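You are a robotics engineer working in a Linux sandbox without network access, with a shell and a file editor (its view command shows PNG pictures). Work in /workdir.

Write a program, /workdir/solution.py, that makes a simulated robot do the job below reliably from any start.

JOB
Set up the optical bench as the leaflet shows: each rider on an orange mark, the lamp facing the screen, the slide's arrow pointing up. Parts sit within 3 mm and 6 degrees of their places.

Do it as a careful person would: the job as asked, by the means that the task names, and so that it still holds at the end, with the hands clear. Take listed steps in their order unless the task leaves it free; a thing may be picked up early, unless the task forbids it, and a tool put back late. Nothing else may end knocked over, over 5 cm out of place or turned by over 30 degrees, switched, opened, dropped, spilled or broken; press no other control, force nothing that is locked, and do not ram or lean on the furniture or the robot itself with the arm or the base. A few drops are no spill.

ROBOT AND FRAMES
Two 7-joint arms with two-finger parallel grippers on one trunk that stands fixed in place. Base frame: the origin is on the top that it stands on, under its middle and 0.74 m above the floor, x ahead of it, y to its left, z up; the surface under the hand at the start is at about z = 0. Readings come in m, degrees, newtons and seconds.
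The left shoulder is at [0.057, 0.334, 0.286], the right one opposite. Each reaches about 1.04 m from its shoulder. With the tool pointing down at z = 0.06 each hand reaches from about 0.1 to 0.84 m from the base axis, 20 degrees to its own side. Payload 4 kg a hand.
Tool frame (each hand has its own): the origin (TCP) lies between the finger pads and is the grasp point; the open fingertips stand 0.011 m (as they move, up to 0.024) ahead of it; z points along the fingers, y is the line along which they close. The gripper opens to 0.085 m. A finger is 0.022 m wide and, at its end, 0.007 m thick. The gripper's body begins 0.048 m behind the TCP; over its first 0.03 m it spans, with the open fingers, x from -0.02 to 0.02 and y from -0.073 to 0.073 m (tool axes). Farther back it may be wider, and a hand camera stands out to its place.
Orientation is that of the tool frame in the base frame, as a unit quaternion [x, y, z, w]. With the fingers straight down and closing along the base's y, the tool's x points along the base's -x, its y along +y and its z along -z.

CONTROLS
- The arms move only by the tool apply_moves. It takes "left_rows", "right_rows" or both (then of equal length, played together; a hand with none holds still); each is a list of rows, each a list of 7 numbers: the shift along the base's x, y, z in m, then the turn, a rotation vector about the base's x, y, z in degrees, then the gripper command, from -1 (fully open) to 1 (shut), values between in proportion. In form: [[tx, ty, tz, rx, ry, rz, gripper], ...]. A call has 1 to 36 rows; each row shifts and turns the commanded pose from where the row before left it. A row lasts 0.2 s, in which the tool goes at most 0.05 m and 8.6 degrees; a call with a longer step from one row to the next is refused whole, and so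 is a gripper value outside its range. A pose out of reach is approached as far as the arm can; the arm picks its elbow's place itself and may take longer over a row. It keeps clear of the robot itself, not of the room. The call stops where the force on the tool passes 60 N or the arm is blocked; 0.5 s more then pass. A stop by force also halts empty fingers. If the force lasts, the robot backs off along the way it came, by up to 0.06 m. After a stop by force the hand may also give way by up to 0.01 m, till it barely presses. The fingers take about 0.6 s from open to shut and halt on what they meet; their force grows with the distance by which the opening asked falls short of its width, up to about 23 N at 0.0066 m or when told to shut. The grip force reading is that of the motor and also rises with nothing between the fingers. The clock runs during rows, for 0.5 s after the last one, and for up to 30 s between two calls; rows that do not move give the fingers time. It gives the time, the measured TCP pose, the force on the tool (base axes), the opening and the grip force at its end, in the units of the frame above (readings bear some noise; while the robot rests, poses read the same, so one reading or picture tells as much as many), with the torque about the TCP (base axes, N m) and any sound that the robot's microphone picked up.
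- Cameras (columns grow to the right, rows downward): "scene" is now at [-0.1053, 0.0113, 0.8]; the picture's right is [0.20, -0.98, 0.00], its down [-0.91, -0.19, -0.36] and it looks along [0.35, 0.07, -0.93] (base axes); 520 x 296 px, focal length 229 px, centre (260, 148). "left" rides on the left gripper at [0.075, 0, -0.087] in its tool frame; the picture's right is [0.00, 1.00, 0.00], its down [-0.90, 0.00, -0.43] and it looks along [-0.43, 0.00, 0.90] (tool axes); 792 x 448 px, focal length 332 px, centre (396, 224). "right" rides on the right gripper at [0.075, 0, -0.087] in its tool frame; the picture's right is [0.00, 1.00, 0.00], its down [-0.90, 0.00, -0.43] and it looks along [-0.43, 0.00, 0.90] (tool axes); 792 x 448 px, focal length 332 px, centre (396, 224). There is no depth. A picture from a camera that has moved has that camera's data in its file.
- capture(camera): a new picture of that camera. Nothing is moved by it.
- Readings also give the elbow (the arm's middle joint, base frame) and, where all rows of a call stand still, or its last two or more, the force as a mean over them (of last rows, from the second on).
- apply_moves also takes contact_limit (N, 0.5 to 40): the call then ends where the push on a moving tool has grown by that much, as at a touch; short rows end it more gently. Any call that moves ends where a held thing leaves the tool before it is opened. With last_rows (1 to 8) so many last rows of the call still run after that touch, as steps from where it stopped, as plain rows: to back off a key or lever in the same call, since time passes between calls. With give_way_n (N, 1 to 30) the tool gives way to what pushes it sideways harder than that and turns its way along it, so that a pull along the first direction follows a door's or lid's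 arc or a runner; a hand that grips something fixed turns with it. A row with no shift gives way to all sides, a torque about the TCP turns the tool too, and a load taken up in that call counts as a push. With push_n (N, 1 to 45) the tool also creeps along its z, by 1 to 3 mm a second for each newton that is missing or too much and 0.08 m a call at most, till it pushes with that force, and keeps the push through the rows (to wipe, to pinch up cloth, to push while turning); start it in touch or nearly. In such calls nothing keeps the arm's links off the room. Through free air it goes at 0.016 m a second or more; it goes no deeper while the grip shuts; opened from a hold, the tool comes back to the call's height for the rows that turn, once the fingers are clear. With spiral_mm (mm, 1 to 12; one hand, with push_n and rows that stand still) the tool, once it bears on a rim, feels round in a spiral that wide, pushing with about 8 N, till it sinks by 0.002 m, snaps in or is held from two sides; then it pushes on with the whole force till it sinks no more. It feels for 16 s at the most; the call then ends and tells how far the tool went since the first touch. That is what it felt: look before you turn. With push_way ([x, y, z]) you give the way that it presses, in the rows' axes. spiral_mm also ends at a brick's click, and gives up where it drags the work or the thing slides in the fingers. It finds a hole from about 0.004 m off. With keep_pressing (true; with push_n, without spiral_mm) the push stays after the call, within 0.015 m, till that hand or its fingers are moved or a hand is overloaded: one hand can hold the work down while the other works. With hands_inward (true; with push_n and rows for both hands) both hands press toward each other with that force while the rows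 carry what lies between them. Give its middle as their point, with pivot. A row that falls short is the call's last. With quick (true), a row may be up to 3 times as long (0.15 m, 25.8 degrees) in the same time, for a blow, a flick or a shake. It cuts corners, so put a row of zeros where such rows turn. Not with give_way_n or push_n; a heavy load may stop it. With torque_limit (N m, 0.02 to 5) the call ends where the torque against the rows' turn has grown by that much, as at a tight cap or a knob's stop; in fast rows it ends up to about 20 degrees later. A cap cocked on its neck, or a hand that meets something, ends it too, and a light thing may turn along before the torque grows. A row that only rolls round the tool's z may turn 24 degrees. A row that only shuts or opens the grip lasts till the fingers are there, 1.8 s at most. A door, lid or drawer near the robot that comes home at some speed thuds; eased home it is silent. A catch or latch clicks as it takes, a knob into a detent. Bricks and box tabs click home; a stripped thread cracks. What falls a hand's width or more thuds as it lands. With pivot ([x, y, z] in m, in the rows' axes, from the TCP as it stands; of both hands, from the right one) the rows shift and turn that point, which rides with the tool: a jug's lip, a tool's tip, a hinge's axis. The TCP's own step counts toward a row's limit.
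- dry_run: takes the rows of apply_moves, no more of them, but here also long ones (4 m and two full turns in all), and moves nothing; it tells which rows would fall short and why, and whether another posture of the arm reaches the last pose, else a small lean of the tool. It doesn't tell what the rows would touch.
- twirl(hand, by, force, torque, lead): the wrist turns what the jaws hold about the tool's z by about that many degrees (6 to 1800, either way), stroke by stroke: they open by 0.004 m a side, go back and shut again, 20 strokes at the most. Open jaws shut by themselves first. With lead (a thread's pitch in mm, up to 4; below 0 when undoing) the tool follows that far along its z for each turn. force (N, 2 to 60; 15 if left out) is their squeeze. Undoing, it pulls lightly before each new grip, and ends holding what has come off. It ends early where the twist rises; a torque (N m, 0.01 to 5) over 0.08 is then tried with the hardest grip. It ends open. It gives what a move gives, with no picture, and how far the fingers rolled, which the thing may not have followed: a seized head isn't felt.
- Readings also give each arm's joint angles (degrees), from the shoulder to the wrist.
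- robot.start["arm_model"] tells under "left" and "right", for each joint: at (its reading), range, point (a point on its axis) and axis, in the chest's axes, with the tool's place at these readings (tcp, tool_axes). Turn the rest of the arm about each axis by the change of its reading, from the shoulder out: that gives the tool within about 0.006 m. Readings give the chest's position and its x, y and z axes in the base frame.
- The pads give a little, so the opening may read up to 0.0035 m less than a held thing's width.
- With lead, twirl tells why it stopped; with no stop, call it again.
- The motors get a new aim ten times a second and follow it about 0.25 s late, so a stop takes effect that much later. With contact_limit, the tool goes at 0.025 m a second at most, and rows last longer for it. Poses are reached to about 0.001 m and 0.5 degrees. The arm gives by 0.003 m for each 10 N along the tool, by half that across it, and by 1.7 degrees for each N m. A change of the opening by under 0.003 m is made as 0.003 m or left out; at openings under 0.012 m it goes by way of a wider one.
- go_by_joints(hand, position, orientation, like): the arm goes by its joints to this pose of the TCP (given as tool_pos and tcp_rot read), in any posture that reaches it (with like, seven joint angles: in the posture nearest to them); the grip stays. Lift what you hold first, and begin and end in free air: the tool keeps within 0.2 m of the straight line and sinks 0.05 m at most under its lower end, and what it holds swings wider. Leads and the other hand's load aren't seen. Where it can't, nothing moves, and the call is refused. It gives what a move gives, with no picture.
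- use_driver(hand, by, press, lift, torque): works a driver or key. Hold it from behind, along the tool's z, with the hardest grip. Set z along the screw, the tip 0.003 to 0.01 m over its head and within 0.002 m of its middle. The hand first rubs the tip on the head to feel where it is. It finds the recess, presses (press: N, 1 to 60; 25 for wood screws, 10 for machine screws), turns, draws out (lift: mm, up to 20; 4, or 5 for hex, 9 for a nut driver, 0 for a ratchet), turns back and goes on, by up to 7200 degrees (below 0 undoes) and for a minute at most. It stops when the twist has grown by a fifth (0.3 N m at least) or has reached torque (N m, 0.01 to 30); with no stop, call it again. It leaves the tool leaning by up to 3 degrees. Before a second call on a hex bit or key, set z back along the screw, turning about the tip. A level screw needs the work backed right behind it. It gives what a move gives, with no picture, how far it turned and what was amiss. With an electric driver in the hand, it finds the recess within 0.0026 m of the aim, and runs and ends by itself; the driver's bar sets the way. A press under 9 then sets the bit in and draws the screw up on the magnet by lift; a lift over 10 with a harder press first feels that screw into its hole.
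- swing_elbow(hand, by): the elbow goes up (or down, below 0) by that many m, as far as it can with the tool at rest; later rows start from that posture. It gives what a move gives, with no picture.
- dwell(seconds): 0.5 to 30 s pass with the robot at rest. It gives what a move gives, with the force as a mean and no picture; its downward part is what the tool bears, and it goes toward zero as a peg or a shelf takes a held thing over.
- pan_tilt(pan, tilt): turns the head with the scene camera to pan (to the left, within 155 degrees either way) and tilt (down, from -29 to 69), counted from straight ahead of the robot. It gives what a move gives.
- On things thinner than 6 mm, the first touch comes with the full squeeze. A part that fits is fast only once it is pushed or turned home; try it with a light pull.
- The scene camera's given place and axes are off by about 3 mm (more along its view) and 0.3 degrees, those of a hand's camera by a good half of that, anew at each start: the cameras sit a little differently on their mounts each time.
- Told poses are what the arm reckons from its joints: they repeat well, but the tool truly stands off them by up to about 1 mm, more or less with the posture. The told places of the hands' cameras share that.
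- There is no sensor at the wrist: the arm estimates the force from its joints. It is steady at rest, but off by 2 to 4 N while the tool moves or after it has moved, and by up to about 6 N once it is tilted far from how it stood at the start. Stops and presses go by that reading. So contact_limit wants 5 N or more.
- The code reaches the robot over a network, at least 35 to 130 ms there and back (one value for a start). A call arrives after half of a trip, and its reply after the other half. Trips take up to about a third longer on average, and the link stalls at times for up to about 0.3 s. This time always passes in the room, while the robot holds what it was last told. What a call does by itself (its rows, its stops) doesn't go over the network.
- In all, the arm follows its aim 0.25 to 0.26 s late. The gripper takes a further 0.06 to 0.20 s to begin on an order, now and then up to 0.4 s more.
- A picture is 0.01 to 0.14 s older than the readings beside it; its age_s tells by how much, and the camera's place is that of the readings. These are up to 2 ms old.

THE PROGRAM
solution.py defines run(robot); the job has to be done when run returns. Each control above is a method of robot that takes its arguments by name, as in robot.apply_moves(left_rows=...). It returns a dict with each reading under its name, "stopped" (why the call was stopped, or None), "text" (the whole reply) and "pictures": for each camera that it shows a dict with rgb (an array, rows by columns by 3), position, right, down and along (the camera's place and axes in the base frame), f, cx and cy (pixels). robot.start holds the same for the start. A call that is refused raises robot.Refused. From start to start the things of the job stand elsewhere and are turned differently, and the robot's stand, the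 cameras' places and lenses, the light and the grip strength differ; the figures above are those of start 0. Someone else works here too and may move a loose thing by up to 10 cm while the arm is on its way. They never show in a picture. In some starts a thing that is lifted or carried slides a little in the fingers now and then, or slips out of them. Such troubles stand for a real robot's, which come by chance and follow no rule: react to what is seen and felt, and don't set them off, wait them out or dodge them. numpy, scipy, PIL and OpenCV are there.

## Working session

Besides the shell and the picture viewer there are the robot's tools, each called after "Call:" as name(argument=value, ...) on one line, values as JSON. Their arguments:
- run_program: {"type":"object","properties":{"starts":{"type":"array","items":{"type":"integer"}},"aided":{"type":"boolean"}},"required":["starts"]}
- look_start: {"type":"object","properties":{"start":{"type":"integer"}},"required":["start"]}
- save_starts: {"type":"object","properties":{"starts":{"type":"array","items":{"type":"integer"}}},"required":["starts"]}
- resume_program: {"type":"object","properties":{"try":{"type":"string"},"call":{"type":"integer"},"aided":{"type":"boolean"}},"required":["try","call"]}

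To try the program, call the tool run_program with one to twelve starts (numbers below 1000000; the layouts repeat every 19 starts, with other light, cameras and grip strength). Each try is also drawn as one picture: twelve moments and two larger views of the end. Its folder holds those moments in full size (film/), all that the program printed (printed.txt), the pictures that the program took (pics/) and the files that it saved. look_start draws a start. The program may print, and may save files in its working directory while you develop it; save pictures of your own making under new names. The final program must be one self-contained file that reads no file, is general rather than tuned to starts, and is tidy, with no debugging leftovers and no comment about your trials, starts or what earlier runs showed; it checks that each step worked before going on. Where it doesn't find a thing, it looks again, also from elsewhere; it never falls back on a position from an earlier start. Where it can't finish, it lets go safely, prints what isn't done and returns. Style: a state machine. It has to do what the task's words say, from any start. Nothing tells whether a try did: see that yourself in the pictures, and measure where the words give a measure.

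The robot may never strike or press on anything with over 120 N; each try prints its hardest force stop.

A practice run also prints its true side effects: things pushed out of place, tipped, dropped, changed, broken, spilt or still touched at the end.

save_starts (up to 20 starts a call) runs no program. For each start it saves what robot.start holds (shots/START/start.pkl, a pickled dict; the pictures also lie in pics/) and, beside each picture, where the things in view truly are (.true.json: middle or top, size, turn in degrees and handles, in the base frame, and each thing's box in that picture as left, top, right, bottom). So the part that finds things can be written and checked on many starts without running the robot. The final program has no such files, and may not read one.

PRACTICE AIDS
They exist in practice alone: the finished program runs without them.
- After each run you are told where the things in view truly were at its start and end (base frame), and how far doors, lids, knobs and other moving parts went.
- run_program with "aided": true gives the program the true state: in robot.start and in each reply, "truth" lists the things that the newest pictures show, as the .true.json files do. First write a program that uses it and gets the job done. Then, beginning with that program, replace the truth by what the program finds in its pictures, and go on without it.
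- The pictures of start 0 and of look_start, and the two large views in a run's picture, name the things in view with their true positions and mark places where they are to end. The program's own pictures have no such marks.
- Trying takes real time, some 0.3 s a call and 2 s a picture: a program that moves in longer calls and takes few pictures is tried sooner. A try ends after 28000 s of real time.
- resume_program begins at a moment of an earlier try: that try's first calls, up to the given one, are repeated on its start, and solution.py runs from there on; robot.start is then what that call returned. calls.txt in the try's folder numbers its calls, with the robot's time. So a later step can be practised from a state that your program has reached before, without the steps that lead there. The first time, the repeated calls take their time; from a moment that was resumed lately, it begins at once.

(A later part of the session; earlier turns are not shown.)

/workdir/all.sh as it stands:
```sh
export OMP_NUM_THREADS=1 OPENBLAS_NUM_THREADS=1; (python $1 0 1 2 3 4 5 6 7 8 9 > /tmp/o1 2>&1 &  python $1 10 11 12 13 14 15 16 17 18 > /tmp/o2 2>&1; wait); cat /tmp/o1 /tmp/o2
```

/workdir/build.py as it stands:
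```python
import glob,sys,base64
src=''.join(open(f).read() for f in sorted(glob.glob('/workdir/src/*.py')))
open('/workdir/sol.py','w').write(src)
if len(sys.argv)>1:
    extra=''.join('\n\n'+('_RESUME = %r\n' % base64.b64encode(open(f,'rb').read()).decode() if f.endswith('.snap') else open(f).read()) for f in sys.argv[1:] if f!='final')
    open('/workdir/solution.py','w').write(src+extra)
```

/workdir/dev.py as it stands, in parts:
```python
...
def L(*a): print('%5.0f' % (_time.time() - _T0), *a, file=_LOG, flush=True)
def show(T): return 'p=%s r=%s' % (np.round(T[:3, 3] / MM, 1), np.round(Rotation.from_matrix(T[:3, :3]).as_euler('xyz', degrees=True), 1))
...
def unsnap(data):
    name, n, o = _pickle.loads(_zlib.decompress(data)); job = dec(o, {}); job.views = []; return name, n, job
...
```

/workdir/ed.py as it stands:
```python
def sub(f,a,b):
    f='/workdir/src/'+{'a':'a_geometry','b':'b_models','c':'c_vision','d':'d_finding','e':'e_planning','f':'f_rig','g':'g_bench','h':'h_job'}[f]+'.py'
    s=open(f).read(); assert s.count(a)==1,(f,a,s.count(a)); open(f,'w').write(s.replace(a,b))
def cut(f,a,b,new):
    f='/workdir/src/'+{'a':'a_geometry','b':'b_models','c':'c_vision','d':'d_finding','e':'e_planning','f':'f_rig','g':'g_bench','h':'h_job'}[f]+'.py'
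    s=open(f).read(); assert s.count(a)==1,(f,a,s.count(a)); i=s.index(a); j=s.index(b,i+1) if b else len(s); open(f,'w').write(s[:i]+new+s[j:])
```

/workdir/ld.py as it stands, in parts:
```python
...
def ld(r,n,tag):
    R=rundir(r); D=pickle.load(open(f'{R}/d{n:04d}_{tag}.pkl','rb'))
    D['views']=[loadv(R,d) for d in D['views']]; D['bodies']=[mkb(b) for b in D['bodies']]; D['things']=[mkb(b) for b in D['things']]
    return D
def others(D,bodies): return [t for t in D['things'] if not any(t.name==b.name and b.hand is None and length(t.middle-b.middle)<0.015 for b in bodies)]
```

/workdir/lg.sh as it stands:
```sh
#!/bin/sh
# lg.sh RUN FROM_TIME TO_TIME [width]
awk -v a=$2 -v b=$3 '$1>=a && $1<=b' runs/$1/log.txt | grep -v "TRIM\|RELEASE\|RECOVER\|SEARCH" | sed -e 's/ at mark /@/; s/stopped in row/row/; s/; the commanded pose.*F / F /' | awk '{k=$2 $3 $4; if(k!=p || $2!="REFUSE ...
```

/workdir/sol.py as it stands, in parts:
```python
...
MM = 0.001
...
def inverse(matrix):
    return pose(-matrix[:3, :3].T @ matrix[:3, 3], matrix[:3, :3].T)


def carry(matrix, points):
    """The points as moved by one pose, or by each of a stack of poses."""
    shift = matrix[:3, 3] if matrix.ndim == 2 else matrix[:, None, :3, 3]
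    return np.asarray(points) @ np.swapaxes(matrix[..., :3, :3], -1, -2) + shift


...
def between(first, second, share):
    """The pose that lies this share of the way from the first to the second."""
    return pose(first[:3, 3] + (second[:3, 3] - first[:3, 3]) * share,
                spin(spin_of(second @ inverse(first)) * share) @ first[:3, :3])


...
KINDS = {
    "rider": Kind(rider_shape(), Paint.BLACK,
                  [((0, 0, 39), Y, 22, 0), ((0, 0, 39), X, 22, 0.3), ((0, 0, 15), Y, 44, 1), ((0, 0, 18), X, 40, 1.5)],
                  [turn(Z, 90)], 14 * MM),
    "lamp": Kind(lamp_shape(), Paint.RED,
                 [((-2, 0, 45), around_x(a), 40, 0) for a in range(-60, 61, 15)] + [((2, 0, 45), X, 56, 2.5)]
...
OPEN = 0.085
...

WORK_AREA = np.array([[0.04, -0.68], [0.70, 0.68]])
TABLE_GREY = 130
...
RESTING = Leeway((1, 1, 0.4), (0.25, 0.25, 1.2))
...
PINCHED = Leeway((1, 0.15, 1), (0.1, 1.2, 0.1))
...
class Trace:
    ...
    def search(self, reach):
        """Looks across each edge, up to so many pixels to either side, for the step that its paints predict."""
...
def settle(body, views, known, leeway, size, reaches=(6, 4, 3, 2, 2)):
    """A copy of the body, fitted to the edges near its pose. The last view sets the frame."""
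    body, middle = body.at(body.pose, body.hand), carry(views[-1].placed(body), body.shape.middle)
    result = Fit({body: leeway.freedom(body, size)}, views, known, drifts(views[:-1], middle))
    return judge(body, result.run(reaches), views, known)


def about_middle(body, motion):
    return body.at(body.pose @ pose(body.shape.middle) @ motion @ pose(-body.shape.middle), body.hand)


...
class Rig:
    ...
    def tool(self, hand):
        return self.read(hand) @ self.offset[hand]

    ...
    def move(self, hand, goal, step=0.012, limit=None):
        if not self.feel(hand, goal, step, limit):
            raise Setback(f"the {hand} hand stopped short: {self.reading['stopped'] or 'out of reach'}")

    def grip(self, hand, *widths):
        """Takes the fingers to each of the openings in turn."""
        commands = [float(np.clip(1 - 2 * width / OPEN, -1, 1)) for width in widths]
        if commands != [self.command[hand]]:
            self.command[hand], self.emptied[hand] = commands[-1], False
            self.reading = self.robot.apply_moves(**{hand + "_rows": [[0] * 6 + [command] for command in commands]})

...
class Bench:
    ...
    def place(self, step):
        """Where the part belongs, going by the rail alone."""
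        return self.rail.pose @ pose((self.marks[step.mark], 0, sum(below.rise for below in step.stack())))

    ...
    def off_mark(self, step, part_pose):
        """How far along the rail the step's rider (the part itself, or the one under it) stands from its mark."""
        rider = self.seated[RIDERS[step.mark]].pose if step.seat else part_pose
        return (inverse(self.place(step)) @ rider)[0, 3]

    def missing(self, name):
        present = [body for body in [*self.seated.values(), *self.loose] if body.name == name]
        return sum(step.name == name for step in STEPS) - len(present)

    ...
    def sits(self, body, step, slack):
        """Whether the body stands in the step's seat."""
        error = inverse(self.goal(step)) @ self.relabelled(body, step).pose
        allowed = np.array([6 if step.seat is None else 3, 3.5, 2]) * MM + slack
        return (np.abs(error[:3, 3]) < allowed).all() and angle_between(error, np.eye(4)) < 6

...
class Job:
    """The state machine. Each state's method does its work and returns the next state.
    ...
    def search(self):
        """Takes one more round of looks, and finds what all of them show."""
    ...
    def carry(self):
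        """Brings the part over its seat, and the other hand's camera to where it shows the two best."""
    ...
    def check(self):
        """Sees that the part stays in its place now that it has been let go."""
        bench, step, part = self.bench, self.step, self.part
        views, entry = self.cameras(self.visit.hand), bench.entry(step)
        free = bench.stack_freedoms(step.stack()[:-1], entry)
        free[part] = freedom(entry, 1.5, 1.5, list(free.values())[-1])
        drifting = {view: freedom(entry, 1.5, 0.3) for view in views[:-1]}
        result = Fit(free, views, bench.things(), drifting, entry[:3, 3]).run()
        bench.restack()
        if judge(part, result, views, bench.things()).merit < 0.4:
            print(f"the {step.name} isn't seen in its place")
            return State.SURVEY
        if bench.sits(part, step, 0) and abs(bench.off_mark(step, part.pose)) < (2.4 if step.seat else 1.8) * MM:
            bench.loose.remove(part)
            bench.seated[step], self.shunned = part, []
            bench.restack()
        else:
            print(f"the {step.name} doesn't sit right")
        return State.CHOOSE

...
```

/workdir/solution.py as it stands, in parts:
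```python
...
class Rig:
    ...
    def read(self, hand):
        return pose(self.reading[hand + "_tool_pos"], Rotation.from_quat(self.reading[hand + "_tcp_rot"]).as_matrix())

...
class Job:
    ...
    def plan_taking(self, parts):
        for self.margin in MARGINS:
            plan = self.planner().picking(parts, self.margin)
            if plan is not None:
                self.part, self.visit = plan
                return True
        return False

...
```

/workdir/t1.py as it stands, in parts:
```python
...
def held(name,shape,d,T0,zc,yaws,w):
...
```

View /workdir/runs/018_start1/film.png

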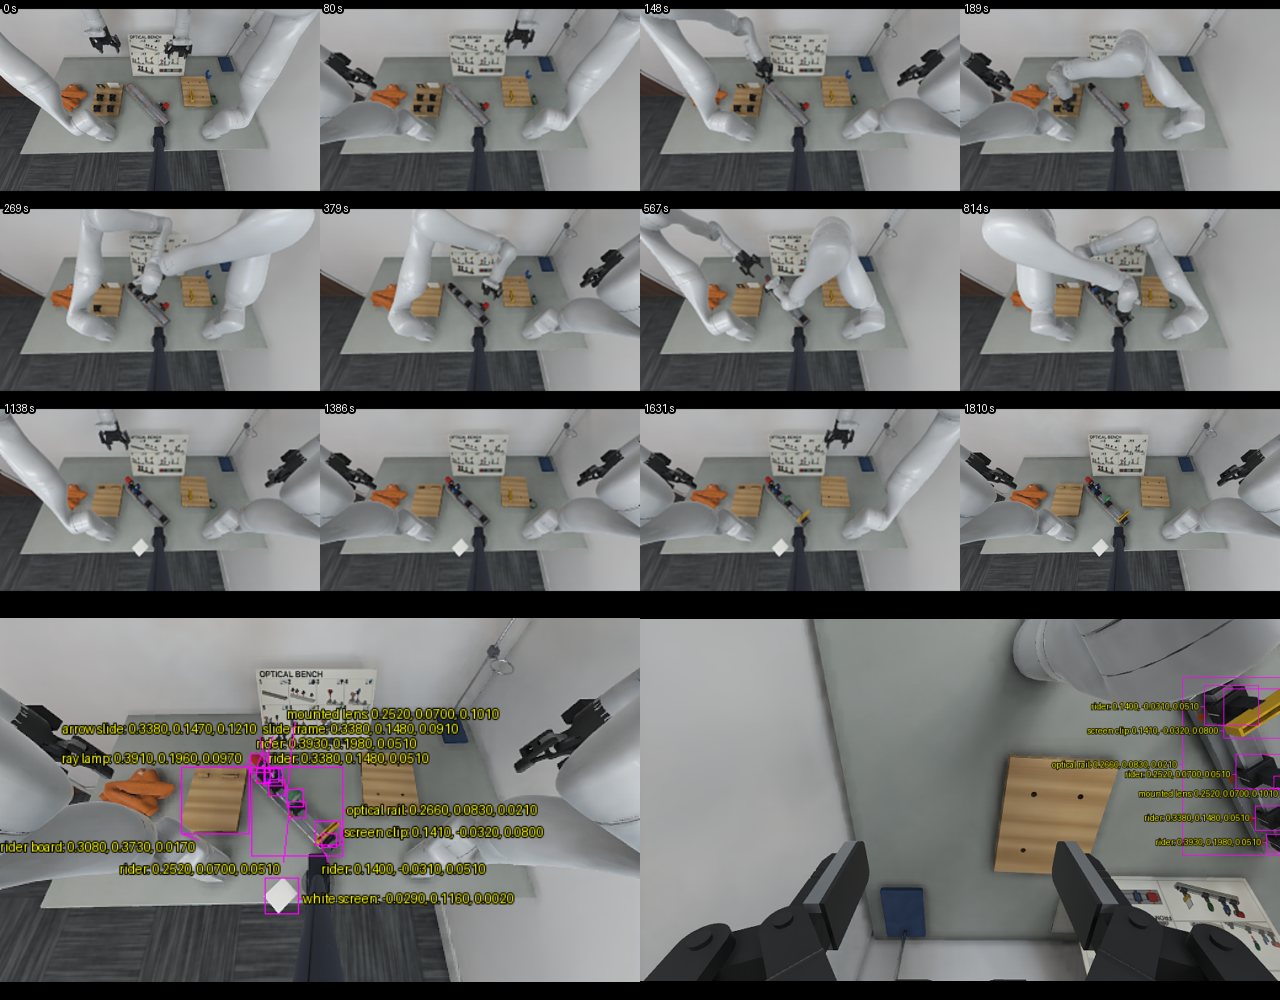

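```bash
cd /workdir && for f in runs/01[3-7]*/log.txt; do awk -v f=$(echo $f | cut -d/ -f2) '$2 ~ /^(GRASP|CARRY|ALIGN|INSERT|HAND_OVER|APPROACH|TRIM|SET_DOWN)$/{s=$2" "$3} /left the tool/{print f,$1,s,$3,$4,$5,$6,$7,$8}' $f; done; for f in runs/01[3-7]*/printed.txt; do echo $f $(sort $f | uniq -c | tr -s ' ' | tr '\n' ';' | cut -c1-330); done; grep -n -A22 "INSERT screen" runs/017_start3/log.txt | cut -c1-200 | head -40
```

```text
014_start18 512 GRASP frame 206 apply_moves stopped in row 9
014_start18 512 GRASP frame the left hand stopped short: stopped
014_start2 790 GRASP screen 319 apply_moves stopped in row 7
014_start2 790 GRASP screen the left hand stopped short: stopped
014_start6 458 GRASP lamp 178 apply_moves stopped in row 8
014_start6 458 GRASP lamp the right hand stopped short: stopped
017_start1 474 GRASP lamp 151 apply_moves stopped in row 18
runs/013_start0/printed.txt 1 the bench is set up;
runs/013_start7/printed.txt 1 the bench is set up; 1 the lamp doesn't sit right;
runs/014_start1/printed.txt 1 a part has been moved; 2 align: the seat of the rider isn't seen; 6 carry: no free way for the left arm; 11 carry: no free way for the right arm; 1 hand_over: the lamp has shifted in the fingers; 5 search: no free way for the left arm; 1 the bench is set up;
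runs/014_start18/printed.txt 1 a part has been moved; 1 approach: no free way for the left arm; 6 carry: no free way for the right arm; 1 grasp: the left hand stopped short: stopped in row 9 (left hand): the held thing left the tool; the commanded pose is now the measured one; 3 set_down: no free way for the right arm; 1 the bench is set up; 1 the frame ha
runs/014_start2/printed.txt 3 align: the screen isn't seen in the fingers; 1 grasp: the left hand stopped short: stopped in row 7 (left hand): the held thing left the tool; the commanded pose is now the measured one; 1 the bench is set up;
runs/014_start6/printed.txt 1 a part has been moved; 1 align: the lamp isn't seen in the fingers; 1 align: the seat of the rider isn't seen; 6 carry: no free way for the left arm; 1 grasp: the right hand stopped short: stopped in row 8 (right hand): the held thing left the tool; the commanded pose is now the measured one; 2 hand_over: no free way for the
runs/015_start1/printed.txt 1 (0, 0) OK None -> [ 92.3 -87. 103.8 143.1 41.9 7.9 145.4] None ; 1 (0, 0) refused [-26.5 48.3 16.1 141.2 99.6 -85.6 96.6] it found no way there; nothing moved; 1 (0, 0) refused [-26.5 48.3 16.1 141.2 -80.4 85.6 -83.4] it found no way there; nothing moved; 1 (0, 0) refused [-50.4 48.3 -16.1 141.2 99.5 -62. 92.5] it found no wa
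runs/016_start1/printed.txt 1 0.125 OK [458. 281. 407.] [ -1.7 -20. -15.3 125.5 23.4 24.7 138.7] -> [ -3.8 -19.8 -16.3 125.1 21.4 24.2 141.2] None; 1 0.25 OK [508. 312. 366.] [ -8.6 -10.3 -15.4 127.8 34.2 12.3 132.1] -> [-10.3 -9.9 -16.7 127.3 33.5 12.2 133.2] None; 1 0.375 OK [538. 330. 310.] [-15.6 -0.5 -15.5 130. 45.1 -0.1 125.5] -> [-16.6 -0.1 -16.3 1
runs/017_start1/printed.txt 1 grasp: the fingers didn't meet the lens as expected; 1 not done: lens at mark 3; 1 the lamp has slipped out;
runs/017_start3/printed.txt 1 the bench is set up; 1 the screen doesn't sit right;
runs/017_start4/printed.txt 1 a part has been moved; 1 align: the rider isn't seen in the fingers; 1 not done: rider at mark 4, lamp at mark 1, frame at mark 2, lens at mark 3, clip at mark 4, slide at mark 2, screen at mark 4; 24 set_down: there is no room to lay the rider down; 1 the rider doesn't sit right;
runs/017_start5/printed.txt 1 the bench is set up;
runs/017_start8/printed.txt 1 the bench is set up;
runs/017_start9/printed.txt 1 the bench is set up;
228:  903 INSERT screen at mark 4 call 328
229-  914    follow [331, 332] screen left sup 0.91 match -0.11 shown 158 moved [ 0.1 -0.1 -0.5] 0.1 [screen err [-0.8 -0.  -1.1] yaw 0.0 tilt 0.3/0]
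230-  914    stack [331, 332] rel p=[-0.2 -0.1  0.4] r=[-0.3 -0.1  0. ] doubt 0.27 rail s0.83/0.81 rider s0.81/0.88 clip s0.89/0.64 screen s0.87/0.93 [clip err [-1.  -0.2 -1.7] yaw -0.0 tilt 0.2/0] [s
231-  914 TRIM screen at mark 4 call 332
232-  914 RELEASE screen at mark 4 call 332
233-  921 CHECK screen at mark 4 call 335
234-  922    stack [336, 337] rel p=[ 4.5 -1.6 -1.8] r=[-2.9 -1.6  3.1] doubt 0.38 rail s0.82/0.88 rider s0.84/0.93 clip s0.90/0.55 screen s0.65/0.67 [clip err [-1.1 -0.1 -2.1] yaw -0.2 tilt 0.1/0] [s
235-  922 CHOOSE  call 337
236-  922    visit left w 3 open 23 lean 3 cost 0.0 margin 3.0 p=[ 395.9 -121.3  154.4] r=[178.4   2.9   8.8] obs
237-  922 APPROACH screen at mark 4 call 337
238-  933    follow [342] screen None sup 0.78 match 0.14 shown 96 moved [ 0.4 -1.  -0. ] 1.1 [screen err [-0.2 -2.5 -4. ] yaw 1.7 tilt 3.3/4]
239-  935    follow [342, 344] screen None sup 0.83 match 0.14 shown 179 moved [-5.1 -0.3  0.2] 3.9 [screen err [-5.3 -2.8 -3.8] yaw -0.9 tilt 4.3/4]
240-  935 GRASP screen at mark 4 call 344
241-  948    follow [350] screen left sup 0.93 match -0.08 shown 92 moved [ 1.9  0.  -0.2] 0.2 [screen err [-3.9 -0.2 -4.2] yaw 0.4 tilt 4.3/1]
242-  948    width 2.8
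243-  948 CARRY screen at mark 4 call 350
244-  981    visit left w 3 open 23 lean 0 cost 0.5 margin 3.0 p=[ 395.6 -118.9  156. ] r=[ 180.     0.2 -174.2] obs
245-  981 ALIGN screen at mark 4 call 354
246-  983    follow [355, 356] screen left sup 0.93 match -0.01 shown 173 moved [ 2.4  0.  -0.3] 2.2 [screen err [ 0.9  0.6 -1.3] yaw 0.0 tilt 2.1/2]
247-  983    stack [355, 356] rel p=[-3.  -5.  53.5] r=[-2.4 -0.1  0.6] doubt 0.30 rail s0.98/0.80 rider s0.91/0.96 clip s0.97/0.84 screen s0.88/0.95 [clip err [ 0.2  0.9 -2.1] yaw 0.4 tilt 0.1/0] [sc
248-  991    follow [359, 360] screen left sup 0.97 match -0.05 shown 191 moved [ 0.3 -0.  -0.4] 0.1 [screen err [ 0.6  0.7 -1.1] yaw 0.3 tilt 0.0/0]
249-  991    stack [359, 360] rel p=[ 0.2  0.4 20.4] r=[-0.1  0.  -0.1] doubt 0.23 rail s0.96/0.85 rider s0.90/0.93 clip s0.95/0.98 screen s0.98/0.94 [clip err [ 0.3  0.9 -1.9] yaw 0.3 tilt 0.1/0] [sc
250:  991 INSERT screen at mark 4 call 360
251- 1003    follow [363, 364] screen left sup 0.95 match -0.09 shown 130 moved [ 0.1 -0.  -0.2] 0.1 [screen err [ 0.4  1.1 -1.4] yaw 0.3 tilt 0.1/0]
252- 1003    stack [363, 364] rel p=[0.6 0.1 0.1] r=[-0.1  0.  -0. ] doubt 0.36 rail s0.97/0.96 rider s0.89/0.93 clip s0.90/0.90 screen s0.91/0.94 [clip err [ 0.4  1.6 -1.8] yaw 0.3 tilt 0.2/0] [scree
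253- 1003 TRIM screen at mark 4 call 364
254- 1010    follow [366, 367] screen left sup 0.96 match -0.08 shown 134 moved [ 0.1 -0.  -0.3] 0.1 [screen err [-0.2  1.7 -1.4] yaw 0.3 tilt 0.2/0]
255- 1011    stack [366, 367] rel p=[-0.5  0.1  0.1] r=[-0.2 -0.1  0. ] doubt 0.35 rail s0.97/0.96 rider s0.89/0.93 clip s0.95/0.79 screen s0.95/0.96 [clip err [ 0.5  1.1 -1.8] yaw 0.3 tilt 0.1/0] [sc
256- 1017    follow [369, 370] screen left sup 0.93 match -0.09 shown 135 moved [-0.1 -0.  -0.2] 0.1 [screen err [ 0.4  1.3 -1.4] yaw 0.3 tilt 0.2/0]
257- 1017    stack [369, 370] rel p=[-0.5  0.1  0. ] r=[-0.2 -0.1  0. ] doubt 0.34 rail s0.97/0.94 rider s0.90/0.93 clip s0.96/0.79 screen s0.89/0.95 [clip err [ 0.2  0.7 -1.8] yaw 0.3 tilt 0.1/0] [sc
258- 1017 RELEASE screen at mark 4 call 370
259- 1026 CHECK screen at mark 4 call 373
260- 1028    stack [374, 375] rel p=[-0.5  0.2  0.2] r=[-0.   0.1  0. ] doubt 0.29 rail s0.96/0.85 rider s0.92/0.96 clip s0.96/0.63 screen s0.90/0.98 [clip err [ 0.1  0.8 -2.3] yaw 0.3 tilt 0.1/0] [sc
261- 1028 CHOOSE  call 375
262- 1028 SURVEY screen at mark 4 call 375
263- 1028 SEARCH screen at mark 4 call 375
264- 1105    stock True seated [0, 1, 2, 3, 4, 5, 6, 7, 8, 9] missing [] marks [-169.9  -95.    19.9  169.8] ['leaflet', 'clutter', 'clutter', 'board', 'board', 'wall', 'wall']
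265- 1105 CHOOSE  call 395
266- 1105 FINISH screen at mark 4 call 395
267- 1105 END {'go_by_joints': 438.43296551704407, 'go_by_joints#': 97, 'capture': 83.82022404670715, 'capture#': 137, 'apply_moves': 447.0367157459259, 'apply_moves#': 161} clock 924.6
```

```bash
cd /workdir && python sh.py 017_start3 332:s 337:s; python - <<'E'
from ld import *
for n,t in ((332,'stack'),(337,'stack'),(342,'follow'),(344,'follow')):
    D=ld('017_start3',n,t); print(n,[(x['name'],x['centre'],x['yaw'],x['tilt']) for x in D['truth'] if 'screen' in x['name']])
E
sed -n '330,340p' runs/017_start3/calls.txt
```

```text
332 [('screen clip', [0.395, -0.119, 0.08], -84.0, 0), ('white screen', [0.395, -0.119, 0.125], -174.0, 0)]
337 [('screen clip', [0.395, -0.119, 0.08], -84.0, 0), ('white screen', [0.395, -0.121, 0.125], -174.0, 4)]
342 [('screen clip', [0.395, -0.119, 0.08], -84.0, 0), ('white screen', [0.395, -0.121, 0.125], -174.0, 4)]
344 [('screen clip', [0.395, -0.119, 0.08], -84.0, 0), ('white screen', [0.395, -0.121, 0.125], -174.0, 4)]
330 747.8 s apply_moves
331 747.9 s capture
332 747.9 s capture
333 749.8 s apply_moves
334 752.6 s apply_moves
335 754.8 s apply_moves
336 754.9 s capture
337 754.9 s capture
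338 759.2 s go_by_joints
339 762.8 s go_by_joints
340 765.4 s go_by_joints
```

View /workdir/pics/a.png

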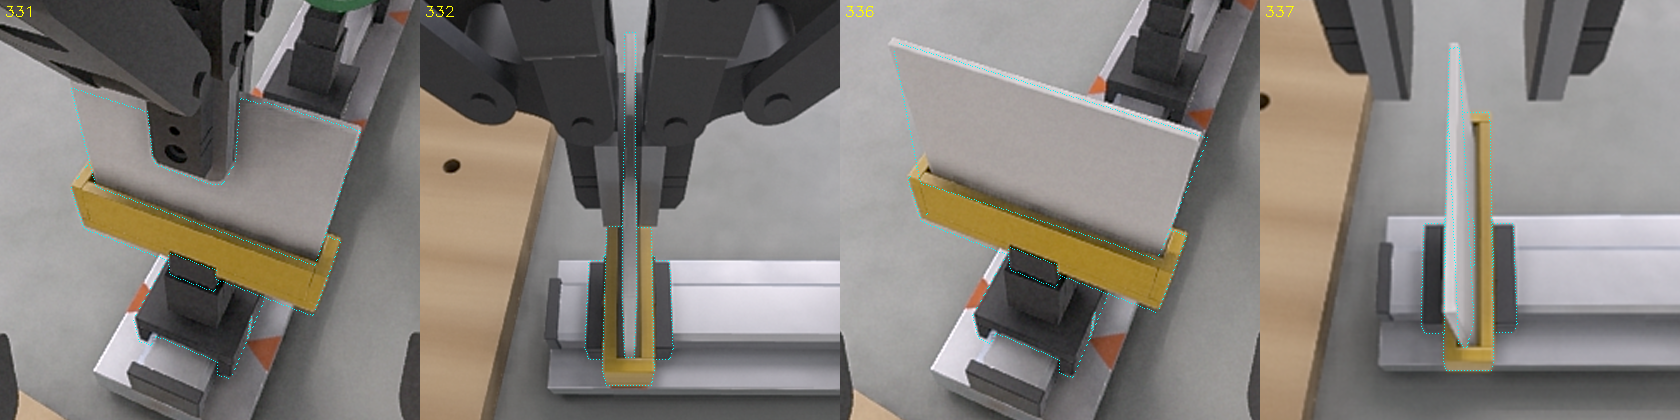

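```bash
cd /workdir && python - <<'E'
from ed import *
sub('c','WORK_AREA = np.array([[0.04, -0.68]','WORK_AREA = np.array([[-0.05, -0.68]')
sub('g','''    def missing(self, name):''','''    def true_to_mark(self, body, step):
        """Whether the rider, and the middle of the part that stands in it, are well within reach of the mark."""
        middle = carry(inverse(self.place(step)), body.middle) - body.shape.middle
        return max(abs(self.off_mark(step, body.pose)), abs(middle[0])) < (2.4 if step.seat else 1.8) * MM

    def missing(self, name):''')
sub('h','''bench.sits(part, step, 0) and abs(bench.off_mark(step, part.pose)) < (2.4 if step.seat else 1.8) * MM:''','''bench.sits(part, step, 0) and bench.true_to_mark(part, step):''')
sub('g','are well within reach of the mark.','are close enough to the mark.')
E
cat > drop.py <<'E'
# ---- practice only: drop parts during the lift
_DROP = set(_DROPS); _wd = Job.withdraw; _rnd = np.random.default_rng()
def withdraw(self, hand):
    if self.held is not None and self.held is self.taken and self.held.hand == hand and self.held.name in _DROP and len(self.ways_out[hand]) == 1:
        _DROP.discard(self.held.name); share = _rnd.uniform(0.5, 1.0); L('   DROP', self.held.name, share)
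        self.rig.move(hand, between(self.rig.tool(hand), self.ways_out[hand][0], share), 0.006, 25)
        self.rig.grip(hand, min(OPEN, self.pinch + 0.02), min(OPEN, self.pinch + 0.02) - 0.0001)
        _wd(self, hand); self.rig.grip(hand, 0); self.rig.emptied[hand] = True
    _wd(self, hand)
Job.withdraw = withdraw
E
echo "_DROPS = ['slide', 'screen', 'clip']" > dr.py; python build.py dev.py dr.py drop.py; sh all.sh t13.py | grep -v "s $"
```

```text
3 19s lamp e[ 1. -0.  1.] tilt 77/73 dyaw -1 s0.90 m0.91
5 19s lens e[ 0. -1.  1.] tilt 69/64 dyaw 0 s0.84 m0.37
9 18s lamp e[-0. -0.  1.] tilt 77/74 dyaw -0 s0.86 m0.75
```

Call:
run_program(starts=[10,11,12,13], aided=true)

```text
start 10: the program ran to its end; ended at 1311 s after 458 calls; force stops 0; side effects: none; picture: runs/019_start10/film.png
truly, at the start (base frame, m): optical rail middle [0.285, 0.031, 0.021], turned -46.0 degrees; rider middle [0.213, 0.389, 0.047], turned -79.0 degrees; rider middle [0.231, 0.301, 0.047], turned -79.0 degrees; rider middle [0.296, 0.406, 0.047], turned -79.0 degrees; rider middle [0.314, 0.318, 0.047], turned -79.0 degrees; ray lamp middle [0.436, -0.316, 0.049], turned -91.0 degrees; slide frame middle [0.288, -0.376, 0.039], turned -157.0 degrees; mounted lens middle [0.383, -0.339, 0.03], turned 111.0 degrees; screen clip middle [0.308, -0.223, 0.032], turned -91.0 degrees; arrow slide middle [0.382, 0.437, 0.047], turned -79.0 degrees; white screen middle [0.402, 0.336, 0.057], turned -79.0 degrees; optics leaflet middle [0.589, 0.068, 0.133], turned -88.0 degrees; optics board middle [0.367, -0.269, 0.011], turned -91.0 degrees; rider board middle [0.305, 0.362, 0.017], turned -79.0 degrees
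truly, at the end (base frame, m): optical rail middle [0.285, 0.031, 0.021], turned -46.0 degrees; rider middle [0.404, -0.091, 0.051], turned -46.0 degrees; rider middle [0.167, 0.154, 0.051], turned -46.0 degrees; rider middle [0.299, 0.017, 0.051], turned -46.0 degrees; rider middle [0.22, 0.099, 0.051], turned -46.0 degrees; ray lamp middle [0.169, 0.152, 0.097], turned -46.0 degrees; slide frame middle [0.22, 0.099, 0.091], turned -47.0 degrees; mounted lens middle [0.299, 0.017, 0.101], turned -46.0 degrees; screen clip middle [0.404, -0.091, 0.08], turned -46.0 degrees; arrow slide middle [0.22, 0.099, 0.121], turned -137.0 degrees; white screen middle [0.404, -0.091, 0.125], turned -136.0 degrees; rider board middle [0.306, 0.362, 0.017], turned -79.0 degrees
a part has been moved
the clip has slipped out
the slide has slipped out
the screen has slipped out
the bench is set up

start 11: the program ran to its end; ended at 1470 s after 535 calls; force stops 0; side effects: none; picture: runs/019_start11/film.png
truly, at the start (base frame, m): optical rail middle [0.259, 0.022, 0.021], turned 128.0 degrees; rider middle [0.386, 0.435, 0.047], turned -85.0 degrees; rider middle [0.394, 0.345, 0.047], turned -85.0 degrees; rider middle [0.47, 0.443, 0.047], turned -85.0 degrees; rider middle [0.479, 0.353, 0.047], turned -85.0 degrees; ray lamp middle [0.444, -0.335, 0.049], turned -83.0 degrees; slide frame middle [0.315, -0.35, 0.043], turned -83.0 degrees; mounted lens middle [0.492, -0.161, 0.021], turned 42.0 degrees; screen clip middle [0.303, -0.26, 0.032], turned -83.0 degrees; arrow slide middle [0.559, 0.464, 0.047], turned -85.0 degrees; white screen middle [0.569, 0.362, 0.057], turned -85.0 degrees; optics leaflet middle [0.627, 0.048, 0.133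], turned -88.0 degrees; optics board middle [0.368, -0.297, 0.011], turned -83.0 degrees; rider board middle [0.475, 0.398, 0.017], turned -85.0 degrees
truly, at the end (base frame, m): optical rail middle [0.259, 0.022, 0.021], turned 128.0 degrees; rider middle [0.248, 0.037, 0.051], turned 128.0 degrees; rider middle [0.156, 0.156, 0.051], turned 127.0 degrees; rider middle [0.364, -0.113, 0.051], turned 127.0 degrees; rider middle [0.318, -0.054, 0.051], turned 127.0 degrees; ray lamp middle [0.363, -0.112, 0.097], turned 127.0 degrees; slide frame middle [0.319, -0.054, 0.091], turned -53.0 degrees; mounted lens middle [0.248, 0.037, 0.101], turned -52.0 degrees; screen clip middle [0.156, 0.156, 0.08], turned -53.0 degrees; arrow slide middle [0.319, -0.054, 0.121], turned -142.0 degrees; white screen middle [0.156, 0.155, 0.125], turned 37.0 degrees
the rider has slipped out
the clip has slipped out
the slide has slipped out
the screen has slipped out
the screen doesn't sit right
the bench is set up

start 12: the program ran to its end; ended at 1503 s after 497 calls; force stops 0; side effects: none; picture: runs/019_start12/film.png
truly, at the start (base frame, m): optical rail middle [0.327, -0.002, 0.021], turned -76.0 degrees; rider middle [0.197, 0.395, 0.047], turned -88.0 degrees; rider middle [0.199, 0.305, 0.047], turned -88.0 degrees; rider middle [0.282, 0.397, 0.047], turned -88.0 degrees; rider middle [0.284, 0.307, 0.047], turned -88.0 degrees; ray lamp middle [0.389, -0.392, 0.049], turned -83.0 degrees; slide frame middle [0.443, -0.247, 0.039], turned 89.0 degrees; mounted lens middle [0.378, -0.302, 0.053], turned -83.0 degrees; screen clip middle [0.249, -0.319, 0.032], turned -83.0 degrees; arrow slide middle [0.371, 0.412, 0.047],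 turned -88.0 degrees; white screen middle [0.374, 0.309, 0.057], turned -88.0 degrees; optics leaflet middle [0.547, 0.03, 0.133], turned -86.0 degrees; rider board middle [0.283, 0.352, 0.017], turned -88.0 degrees; optics board middle [0.314, -0.356, 0.011], turned -83.0 degrees; orange t-shirt middle [0.288, 0.607, 0.026], its own corners (two of the hem, then the upper outer ends) [[0.233, 0.584, 0.006], [0.258, 0.631, 0.002], [0.297, 0.573, 0.001], [0.286, 0.753, 0.007]], the middle of its top edge [0.327, 0.645, 0.002], 20% lying open
truly, at the end (base frame, m): optical rail middle [0.327, -0.002, 0.021], turned -76.0 degrees; rider middle [0.368, -0.166, 0.051], turned 104.0 degrees; rider middle [0.332, -0.021, 0.051], turned -76.0 degrees; rider middle [0.305, 0.09, 0.051], turned -76.0 degrees; rider middle [0.287, 0.163, 0.051], turned -76.0 degrees; ray lamp middle [0.287, 0.161, 0.097], turned -76.0 degrees; slide frame middle [0.305, 0.09, 0.091], turned 104.0 degrees; mounted lens middle [0.332, -0.021, 0.101], turned -76.0 degrees; screen clip middle [0.368, -0.167, 0.08], turned -76.0 degrees; arrow slide middle [0.305, 0.09, 0.121], turned -166.0 degrees; white screen middle [0.369, -0.166, 0.125], turned -166.0 degrees; orange t-shirt middle [0.288, 0.607, 0.026], its own corners (two of the hem, then the upper outer ends) [[0.233, 0.584, 0.006], [0.258, 0.631, 0.002], [0.297, 0.573, 0.001], [0.286, 0.753, 0.007]], the middle of its top edge [0.327, 0.645, 0.002], 20% lying open; rider board middle [0.285, 0.352, 0.017], turned -89.0 degrees; optics board middle [0.314, -0.356, 0.011], turned -83.0 degrees
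the clip has slipped out
the slide has slipped out
grasp: the fingers didn't meet the slide as expected
grasp: the left hand stopped short: stopped in row 15 (left hand): the force on the tool changed by as much as was asked; the commanded pose now lies on the row's line, as far along as the tool got
the screen has slipped out
the bench is set up

start 13: the program ran to its end; ended at 1237 s after 450 calls; force stops 0; side effects: none; picture: runs/019_start13/film.png
truly, at the start (base frame, m): optical rail middle [0.31, 0.062, 0.021], turned 48.0 degrees; rider middle [0.264, 0.416, 0.047], turned -88.0 degrees; rider middle [0.268, 0.326, 0.047], turned -88.0 degrees; rider middle [0.349, 0.419, 0.047], turned -88.0 degrees; rider middle [0.353, 0.329, 0.047], turned -88.0 degrees; ray lamp middle [0.462, -0.341, 0.049], turned -75.0 degrees; slide frame middle [0.278, -0.228, 0.039], turned -108.0 degrees; mounted lens middle [0.314, -0.428, 0.03], turned -165.0 degrees; screen clip middle [0.313, -0.285, 0.032], turned -75.0 degrees; arrow slide middle [0.439, 0.436, 0.047], turned -88.0 degrees; white screen middle [0.443, 0.333, 0.057], turned -88.0 degrees; optics leaflet middle [0.622, 0.052, 0.133], turned -90.0 degrees; rider board middle [0.351, 0.374, 0.017], turned -88.0 degrees; optics board middle [0.382, -0.314, 0.011], turned -75.0 degrees; orange t-shirt middle [0.338, 0.657, 0.026], its own corners (two of the hem, then the upper outer ends) [[0.283, 0.634, 0.006], [0.309, 0.681, 0.002], [0.347, 0.623, 0.001], [0.337, 0.803, 0.007]], the middle of its top edge [0.378, 0.695, 0.002], 20% lying open
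truly, at the end (base frame, m): optical rail middle [0.31, 0.062, 0.021], turned 48.0 degrees; rider middle [0.423, 0.188, 0.051], turned -132.0 degrees; rider middle [0.324, 0.077, 0.051], turned -132.0 degrees; rider middle [0.198, -0.065, 0.051], turned -132.0 degrees; rider middle [0.248, -0.009, 0.051], turned -132.0 degrees; ray lamp middle [0.2, -0.063, 0.097], turned 48.0 degrees; slide frame middle [0.248, -0.009, 0.091], turned -132.0 degrees; mounted lens middle [0.324, 0.077, 0.101], turned 48.0 degrees; screen clip middle [0.424, 0.188, 0.08], turned 49.0 degrees; arrow slide middle [0.248, -0.009, 0.121], turned 138.0 degrees; white screen middle [0.423, 0.188, 0.125], turned -41.0 degrees; rider board middle [0.351, 0.374, 0.017], turned -88.0 degrees
the clip has slipped out
the slide has slipped out
the screen has slipped out
the bench is set up
```

```bash
cd /workdir; for s in 10 11 12 13; do echo "== $s"; awk '/DROP/{d=$3; print} /loose/ && $3==d && d!=""{print} /SETBACK|HAND_OVER|NUDGE|SET_DOWN|POSTURE/{print} /visit/ && d!="" && $4!=""{print}' runs/019_start$s/log.txt | cut -c1-130 | head -32; done
```

```text
== 10
  880    DROP clip 0.7520733910673587
  953      loose clip p=[ 308.4 -223.4   26.4] r=[  0.6  -0.3 -90.8]
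  954    visit right w 16 open 36 lean 14 cost 0.4 margin 3.0 p=[ 311.3 -223.3   62.5] r=[179.7  14.4  -0.8] 
 1001    visit right w 16 open 36 lean 16 cost 0.2 margin 3.0 p=[406.4 -87.7 114.6] r=[180.   15.8  43.9] obs
 1030    visit left w 3 open 23 lean 2 cost 0.5 margin 3.0 p=[382.7 437.   72.4] r=[178.4   0.1 100.7] obs
 1052    DROP slide 0.6370776768917331
 1126      loose slide p=[383.4 437.5  22. ] r=[   0.    -4.1 -168.9]
 1127    visit left w 3 open 23 lean 4 cost 0.7 margin 3.0 p=[387.  438.2  72.3] r=[175.9  -0.  -78.9] 
 1181    visit left w 3 open 23 lean 0 cost 0.6 margin 3.0 p=[219.   99.5 148.4] r=[-180.     0.2 -136.2] obs
 1216    visit left w 3 open 23 lean 1 cost 0.2 margin 3.0 p=[403.2 335.9  89.7] r=[-179.5    0.3  -78.6] obs
 1233    DROP screen 0.8122973804047569
 1314      loose screen p=[404.  336.4  20.7] r=[  -0.3    0.4 -168.9]
 1314    visit left w 3 open 23 lean 0 cost 0.3 margin 3.0 p=[403.6 335.9  89.2] r=[179.6  -0.3 101.1] 
 1357    visit left w 3 open 23 lean 0 cost 0.2 margin 3.0 p=[405.  -90.7 161.7] r=[-180.     0.5   43.8] obs
== 11
  948    DROP clip 0.9117343589860829
 1027      loose clip p=[ 301.8 -260.9   28.3] r=[ 0.3  0.5 97.4]
 1030    visit right w 16 open 36 lean 15 cost 0.4 margin 3.0 p=[ 332.9 -256.5   64.2] r=[179.5  15.3   7.3] 
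 1081    visit right w 16 open 36 lean 16 cost 0.3 margin 3.0 p=[181.  173.  114.1] r=[-179.9   16.4   37.7] obs
 1107    visit left w 3 open 23 lean 1 cost 0.5 margin 3.0 p=[559.8 464.4  70.5] r=[179.4  -0.3  95.4] obs
 1129    DROP slide 0.8124518254928172
 1201      loose slide p=[494.1 531.5   1. ] r=[-172.1  -89.4   68. ]
 1202    visit left w 50 open 70 lean 14 cost 0.3 margin 3.0 p=[499.4 552.1  23. ] r=[-179.9  -14.4   75.8] 
 1231 HAND_OVER slide at mark 2 call 378
 1309    visit right w 3 open 23 lean 0 cost 0.6 margin 3.0 p=[318.6 -55.6 147.9] r=[180.    0.   37.2] obs
 1343    visit left w 3 open 23 lean 2 cost 0.3 margin 3.0 p=[568.7 362.3  90. ] r=[178.2   0.3  94.9] obs
 1358    DROP screen 0.7466013487489847
 1426      loose screen p=[569.2 360.9  19.7] r=[-0.3 -2.2  4.9]
 1427    visit left w 3 open 23 lean 2 cost 0.7 margin 3.0 p=[566.5 361.   88.1] r=[-177.8   -0.3  -85.1] 
 1463    visit left w 3 open 23 lean 0 cost 0.8 margin 3.0 p=[155.8 154.4 160.7] r=[ 180.     0.  -142.2] obs
 1489    visit right w 3 open 23 lean 1 cost 0.2 margin 3.0 p=[155.7 156.4 158.2] r=[-179.4    0.1   38.2] obs
 1537    visit right w 3 open 23 lean 0 cost 0.5 margin 3.0 p=[157.5 153.6 158.6] r=[-180.     0.3 -142.2] obs
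== 12
  770    DROP clip 0.5104712381912326
  872      loose clip p=[ 248.1 -319.    27.2] r=[ 0.3 -0.2 97.4]
  872    visit left w 16 open 36 lean 15 cost 0.5 margin 3.0 p=[ 251.5 -318.7   63.2] r=[-179.8   15.3    7.4] 
  911    visit left w 16 open 36 lean 16 cost 0.2 margin 3.0 p=[ 370.9 -165.8  114.9] r=[-179.9   16.2   13.8] obs
  940    visit left w 3 open 23 lean 0 cost 0.4 margin 3.0 p=[370.8 411.9  72.5] r=[179.8  -0.   91.6] obs
  958    DROP slide 0.8498412080322535
 1031      loose slide p=[372.1 410.5  22.5] r=[0.3 1.7 0.5]
 1033    visit left w 3 open 23 lean 2 cost 0.7 margin 3.0 p=[373.6 410.3  72.9] r=[178.3   0.3 -89.5] 
 1051    visit left w 3 open 23 lean 48 cost 0.3 margin 3.0 p=[373.5 431.7  55.9] r=[179.3 -47.7 -88.2] 
 1070    SETBACK the fingers didn't meet the slide as expected
 1144      loose slide p=[374.8 409.7  22.8] r=[ 0.3  0.5 -0.4]
 1146    visit left w 3 open 23 lean 1 cost 0.8 margin 3.0 p=[375.2 409.4  73.2] r=[179.5   0.3 -90.4] 
 2250    visit left w 3 open 23 lean 6 cost 0.2 margin 3.0 p=[377.2 424.9  48.5] r=[-177.7   -5.5  -89. ] 
 2279    SETBACK the left hand stopped short: stopped in row 15 (left hand): the force on the tool changed by as much as was asked
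 2364      loose slide p=[373.  409.7  21.9] r=[ 0.3 -0.7  1.2]
 2365    visit left w 3 open 23 lean 1 cost 0.8 margin 3.0 p=[372.4 409.4  72.3] r=[-179.3    0.3  -88.8] 
 2431    visit left w 3 open 23 lean 0 cost 0.5 margin 3.0 p=[302.9  90.5 149.1] r=[ 180.     0.2 -166.1] obs
 2474    visit left w 3 open 23 lean 0 cost 0.3 margin 3.0 p=[374.6 308.3  89.8] r=[-179.6    0.2  -88.5] obs
 2496    DROP screen 0.5546454341383311
 2589      loose screen p=[375.1 308.1  21.6] r=[-0.1 -0.1  1.5]
 2589    visit left w 3 open 23 lean 0 cost 0.4 margin 3.0 p=[374.9 308.2  90.1] r=[179.9   0.1  91.5] 
 2641    visit left w 3 open 23 lean 0 cost 0.4 margin 3.0 p=[ 368.5 -166.6  161.3] r=[179.9  -0.   13.8] obs
== 13
  800    DROP clip 0.5405514594964501
  898      loose clip p=[ 312.2 -285.6   27.2] r=[  0.1  -0.4 -75.1]
  899    visit left w 16 open 36 lean 0 cost 0.5 margin 3.0 p=[ 312.1 -285.4   63.6] r=[179.6  -0.1  14.9] 
  947    visit left w 16 open 36 lean 0 cost 0.3 margin 3.0 p=[422.1 188.4 116.3] r=[180.    0.  138.4] obs
  974    visit left w 3 open 23 lean 1 cost 0.3 margin 3.0 p=[437.3 435.1  71.8] r=[179.1  -0.6  91.9] obs
  991    DROP slide 0.6759543527470094
 1064      loose slide p=[438.7 428.9  21.1] r=[   0.1    1.  -177.9]
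 1066    visit left w 3 open 23 lean 1 cost 0.7 margin 3.0 p=[437.8 429.   71.5] r=[-179.    -0.1  -87.9] 
 1127    visit left w 3 open 23 lean 0 cost 0.5 margin 3.0 p=[247.7  -8.1 149. ] r=[-180.    -0.2  138. ] obs
 1161    visit left w 3 open 23 lean 1 cost 0.2 margin 3.0 p=[441.8 333.7  88.7] r=[-179.9   -0.6  -88. ] obs
 1188    DROP screen 0.9757711374961996
 1266      loose screen p=[441.9 345.4  20.5] r=[-0.2 -0.1  1.9]
 1267    visit left w 3 open 23 lean 0 cost 0.2 margin 3.0 p=[441.7 345.6  88.9] r=[179.9   0.2  91.9] 
 1312    visit left w 3 open 23 lean 0 cost 0.3 margin 3.0 p=[421.8 189.3 160.7] r=[-180.     0.3  138.5] obs
```

```bash
cd /workdir && ./lg.sh 019_start12 1030 2400 190 | grep -v loose | head -40; awk '$2!="" {if($1-p>200) print FILENAME, p, $0; p=$1}' runs/019_start13/log.txt | cut -c1-120
```

```text
 1031    stock True seated [0, 1, 2, 3, 4, 5, 6, 7] missing [] marks [-169.7  -94.9   20.2  170.2] ['leaflet', 'clutter', 'clutter', 'board', 'board', 'wall', 'wall']
 1031 CHOOSE  call 326
 1033    visit left w 3 open 23 lean 2 cost 0.7 margin 3.0 p=[373.6 410.3  72.9] r=[178.3   0.3 -89.5] 
 1033 APPROACH slide@2 call 326
 1049    follow [329] slide None sup 0.70 match 0.16 shown 104 moved [ 1.1 -0.9  0.7] 93.0 [slide err [ 0.9 -1.5  1.1] yaw -0.7 tilt 92.7/4]
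 1049 CHOOSE  call 329
 1051    visit left w 3 open 23 lean 48 cost 0.3 margin 3.0 p=[373.5 431.7  55.9] r=[179.3 -47.7 -88.2] 
 1051 APPROACH slide@2 call 329
 1056    follow [332] slide None sup 0.83 match 0.24 shown 96 moved [-0.1 -0.   0. ] 0.9 [slide err [ 0.8 -1.5  1.1] yaw 0.2 tilt 92.7/4]
 1061    follow [332, 334] slide None sup 0.81 match 0.19 shown 298 moved [-0.2 -0.6  0. ] 0.1 [slide err [ 0.6 -2.1  1.2] yaw 0.3 tilt 92.7/4]
 1061 GRASP slide@2 call 334
 1070    SETBACK the fingers didn't meet the slide as expected
 1074 SURVEY slide@2 call 341
 1144    stock True seated [0, 1, 2, 3, 4, 5, 6, 7] missing [] marks [-169.7  -94.9   20.2  170.2] ['leaflet', 'clutter', 'clutter', 'board', 'board', 'wall', 'wall']
 1144 CHOOSE  call 357
 1146    visit left w 3 open 23 lean 1 cost 0.8 margin 3.0 p=[375.2 409.4  73.2] r=[179.5   0.3 -90.4] 
 1146 APPROACH slide@2 call 357
 1162    follow [360] slide None sup 0.79 match 0.30 shown 139 moved [ 2.7  2.5 -6.3] 84.3 [slide err [ 2.7  2.1 -5.5] yaw 0.2 tilt 84.5/6]
 1162 CHOOSE  call 360
 2250    visit left w 3 open 23 lean 6 cost 0.2 margin 3.0 p=[377.2 424.9  48.5] r=[-177.7   -5.5  -89. ] 
 2250 APPROACH slide@2 call 360
 2272    follow [362] slide None sup 0.62 match 0.17 shown 82 moved [-0.2 -0.4 -0. ] 0.1 [slide err [ 2.6  1.7 -5.6] yaw 0.3 tilt 84.5/6]
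 2275    follow [362, 364] slide None sup 0.78 match 0.14 shown 218 moved [0.8 0.4 0. ] 0.3 [slide err [ 3.3  2.  -5.6] yaw 0.3 tilt 84.5/6]
 2275 GRASP slide@2 call 364
 2279    STOPPED 366 apply_moves row 15 (left hand): the force on the tool changed by as much as was asked F [-1.3, -1.1, 1.3] [-1.4, 0.8, 0.2]
 2279    SETBACK the left hand stopped short: row 15 (left hand): the force on the tool changed by as much as was asked; the commanded pose now lies on the row's line, as far along as the to
 2284 SURVEY slide@2 call 368
 2364    stock True seated [0, 1, 2, 3, 4, 5, 6, 7] missing [] marks [-169.7  -94.9   20.2  170.2] ['leaflet', 'clutter', 'clutter', 'board', 'board', 'wall', 'wall']
 2364 CHOOSE  call 384
 2365    visit left w 3 open 23 lean 1 cost 0.8 margin 3.0 p=[372.4 409.4  72.3] r=[-179.3    0.3  -88.8] 
 2365 APPROACH slide@2 call 384
 2385    follow [387] slide None sup 0.84 match 0.14 shown 157 moved [ 0.2  0.6 -0. ] 0.7 [slide err [-0.   0.2 -0.1] yaw 0.9 tilt 1.0/0]
 2387    follow [387, 389] slide None sup 0.80 match 0.13 shown 255 moved [-0.1  0.1 -0.1] 0.2 [slide err [-0.1  0.3 -0.2] yaw 0.7 tilt 1.1/0]
 2387 GRASP slide@2 call 389
```

```bash
cd /workdir && python build.py dev.py && cat > t35.py <<'E'
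import solution as S, sys, time, numpy as np, signal
name,n,job=S.unsnap(open(sys.argv[1],'rb').read())
job.step=[s for s in S.STEPS if s not in job.bench.seated][0]
T0=time.time()
def timed(nm):
    f=getattr(S.Planner,nm)
    def g(*a,**k):
        t=time.time(); r=f(*a,**k); print('%6.1f'%(time.time()-T0),nm,'%.1f'%(time.time()-t),r is not None, S.show(a[3]) if nm=='meeting_place' else '',flush=True); return r
    setattr(S.Planner,nm,g)
timed('hand_over'); timed('meeting_place'); timed('picking')
signal.alarm(int(sys.argv[2]))
job.plan_taking([b for b in job.bench.loose if b.name==job.step.name])
E
python t35.py runs/019_start12/s0360_choose.snap 60 | cut -c1-110 | head -50
```

```text
  50.5 hand_over 44.6 False 
```

```bash
cd /workdir && cat > t36.py <<'E'
from ld import *
import re,os
# evidence of the logged (right) pose minus that of its best lookalike
names=sys.argv[1].split(',')
for nm in names:
  rows=[]
  for R in sorted(glob.glob('runs/01[79]*')):
    if R.endswith('017_start4'): continue
    ls=[m for m in (re.search(r'follow \[(.*?)\] (\w+) (\w+) sup ([\d.]+).*err \[(.*?)\] yaw (\S+) tilt ([\d.]+)/(\d+)',l) for l in open(R+'/log.txt')) if m and m[2]==nm]
    for m in ls[:7]:
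        if abs(float(m[7])-float(m[8]))>10 and float(m[7])<170: continue
        n=int(m[1].split(',')[-1]); D=ld(os.path.basename(R),n,'follow'); b=D['bodies'][1]; vs=D['views']; kn=others(D,[D['bodies'][0]])
        lee=PINCHED if b.hand else RESTING
        near=settle(b,vs,kn,lee,1.5,(9,6,4,3,2,2)); far=[settle(about_middle(b,t),vs,kn,lee,4,(9,6,4,3,2,2)) for t in KINDS[nm].lookalikes]
        rows.append((len(vs),bool(b.hand),near.evidence-max(f.evidence for f in far),near.match-max(f.match for f in far)))
  r=np.array(rows,float)
  for k in (1,2):
    for h in (0,1):
        q=r[(r[:,0]==k)&(r[:,1]==h)]
        print(nm,k,'held' if h else 'free',len(q),np.percentile(q[:,2],[0,10,25,50,90]).round(),np.percentile(q[:,3],[0,10,25,50,90]).round(2))
E
export OMP_NUM_THREADS=1; python t36.py slide,screen,rider,lamp
```

```text
slide 1 free 12 [-37.  -7.  -6.  -2.   8.] [-0.12 -0.12 -0.1   0.01  0.11]
slide 1 held 8 [-5. -4. -1.  0.  8.] [-0.03 -0.03 -0.01  0.    0.06]
slide 2 free 12 [-30. -15. -13.  -5.  49.] [-0.13 -0.11 -0.1  -0.03  0.11]
slide 2 held 21 [-2.  2.  6.  8. 13.] [-0.04 -0.02 -0.02  0.    0.03]
screen 1 free 14 [ 3.  4.  6.  7. 19.] [-0.02 -0.01  0.04  0.1   0.18]
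screen 1 held 9 [-4. -4. -1.  6. 14.] [-0.09 -0.06 -0.05 -0.    0.13]
screen 2 free 13 [ 4.  6.  7. 11. 29.] [-0.03 -0.01 -0.    0.07  0.12]
screen 2 held 23 [11. 34. 39. 48. 70.] [-0.39 -0.07 -0.04 -0.01  0.14]
rider 1 free 18 [54. 57. 58. 60. 74.] [0.08 0.1  0.12 0.14 0.21]
rider 1 held 9 [53. 54. 54. 67. 69.] [0.14 0.19 0.21 0.23 0.26]
rider 2 free 9 [109. 122. 126. 139. 143.] [0.14 0.14 0.15 0.16 0.23]
rider 2 held 27 [ 67.  73.  86.  97. 124.] [0.03 0.06 0.07 0.1  0.16]
lamp 1 free 10 [ 77.  78.  83. 107. 122.] [0.42 0.42 0.43 0.51 0.74]
lamp 1 held 9 [ 62.  62.  73. 101. 122.] [0.1  0.16 0.37 0.56 0.61]
lamp 2 free 10 [110. 132. 142. 158. 213.] [0.39 0.44 0.45 0.53 0.59]
lamp 2 held 26 [ 73.  82. 103. 148. 164.] [0.05 0.12 0.24 0.32 0.45]
```

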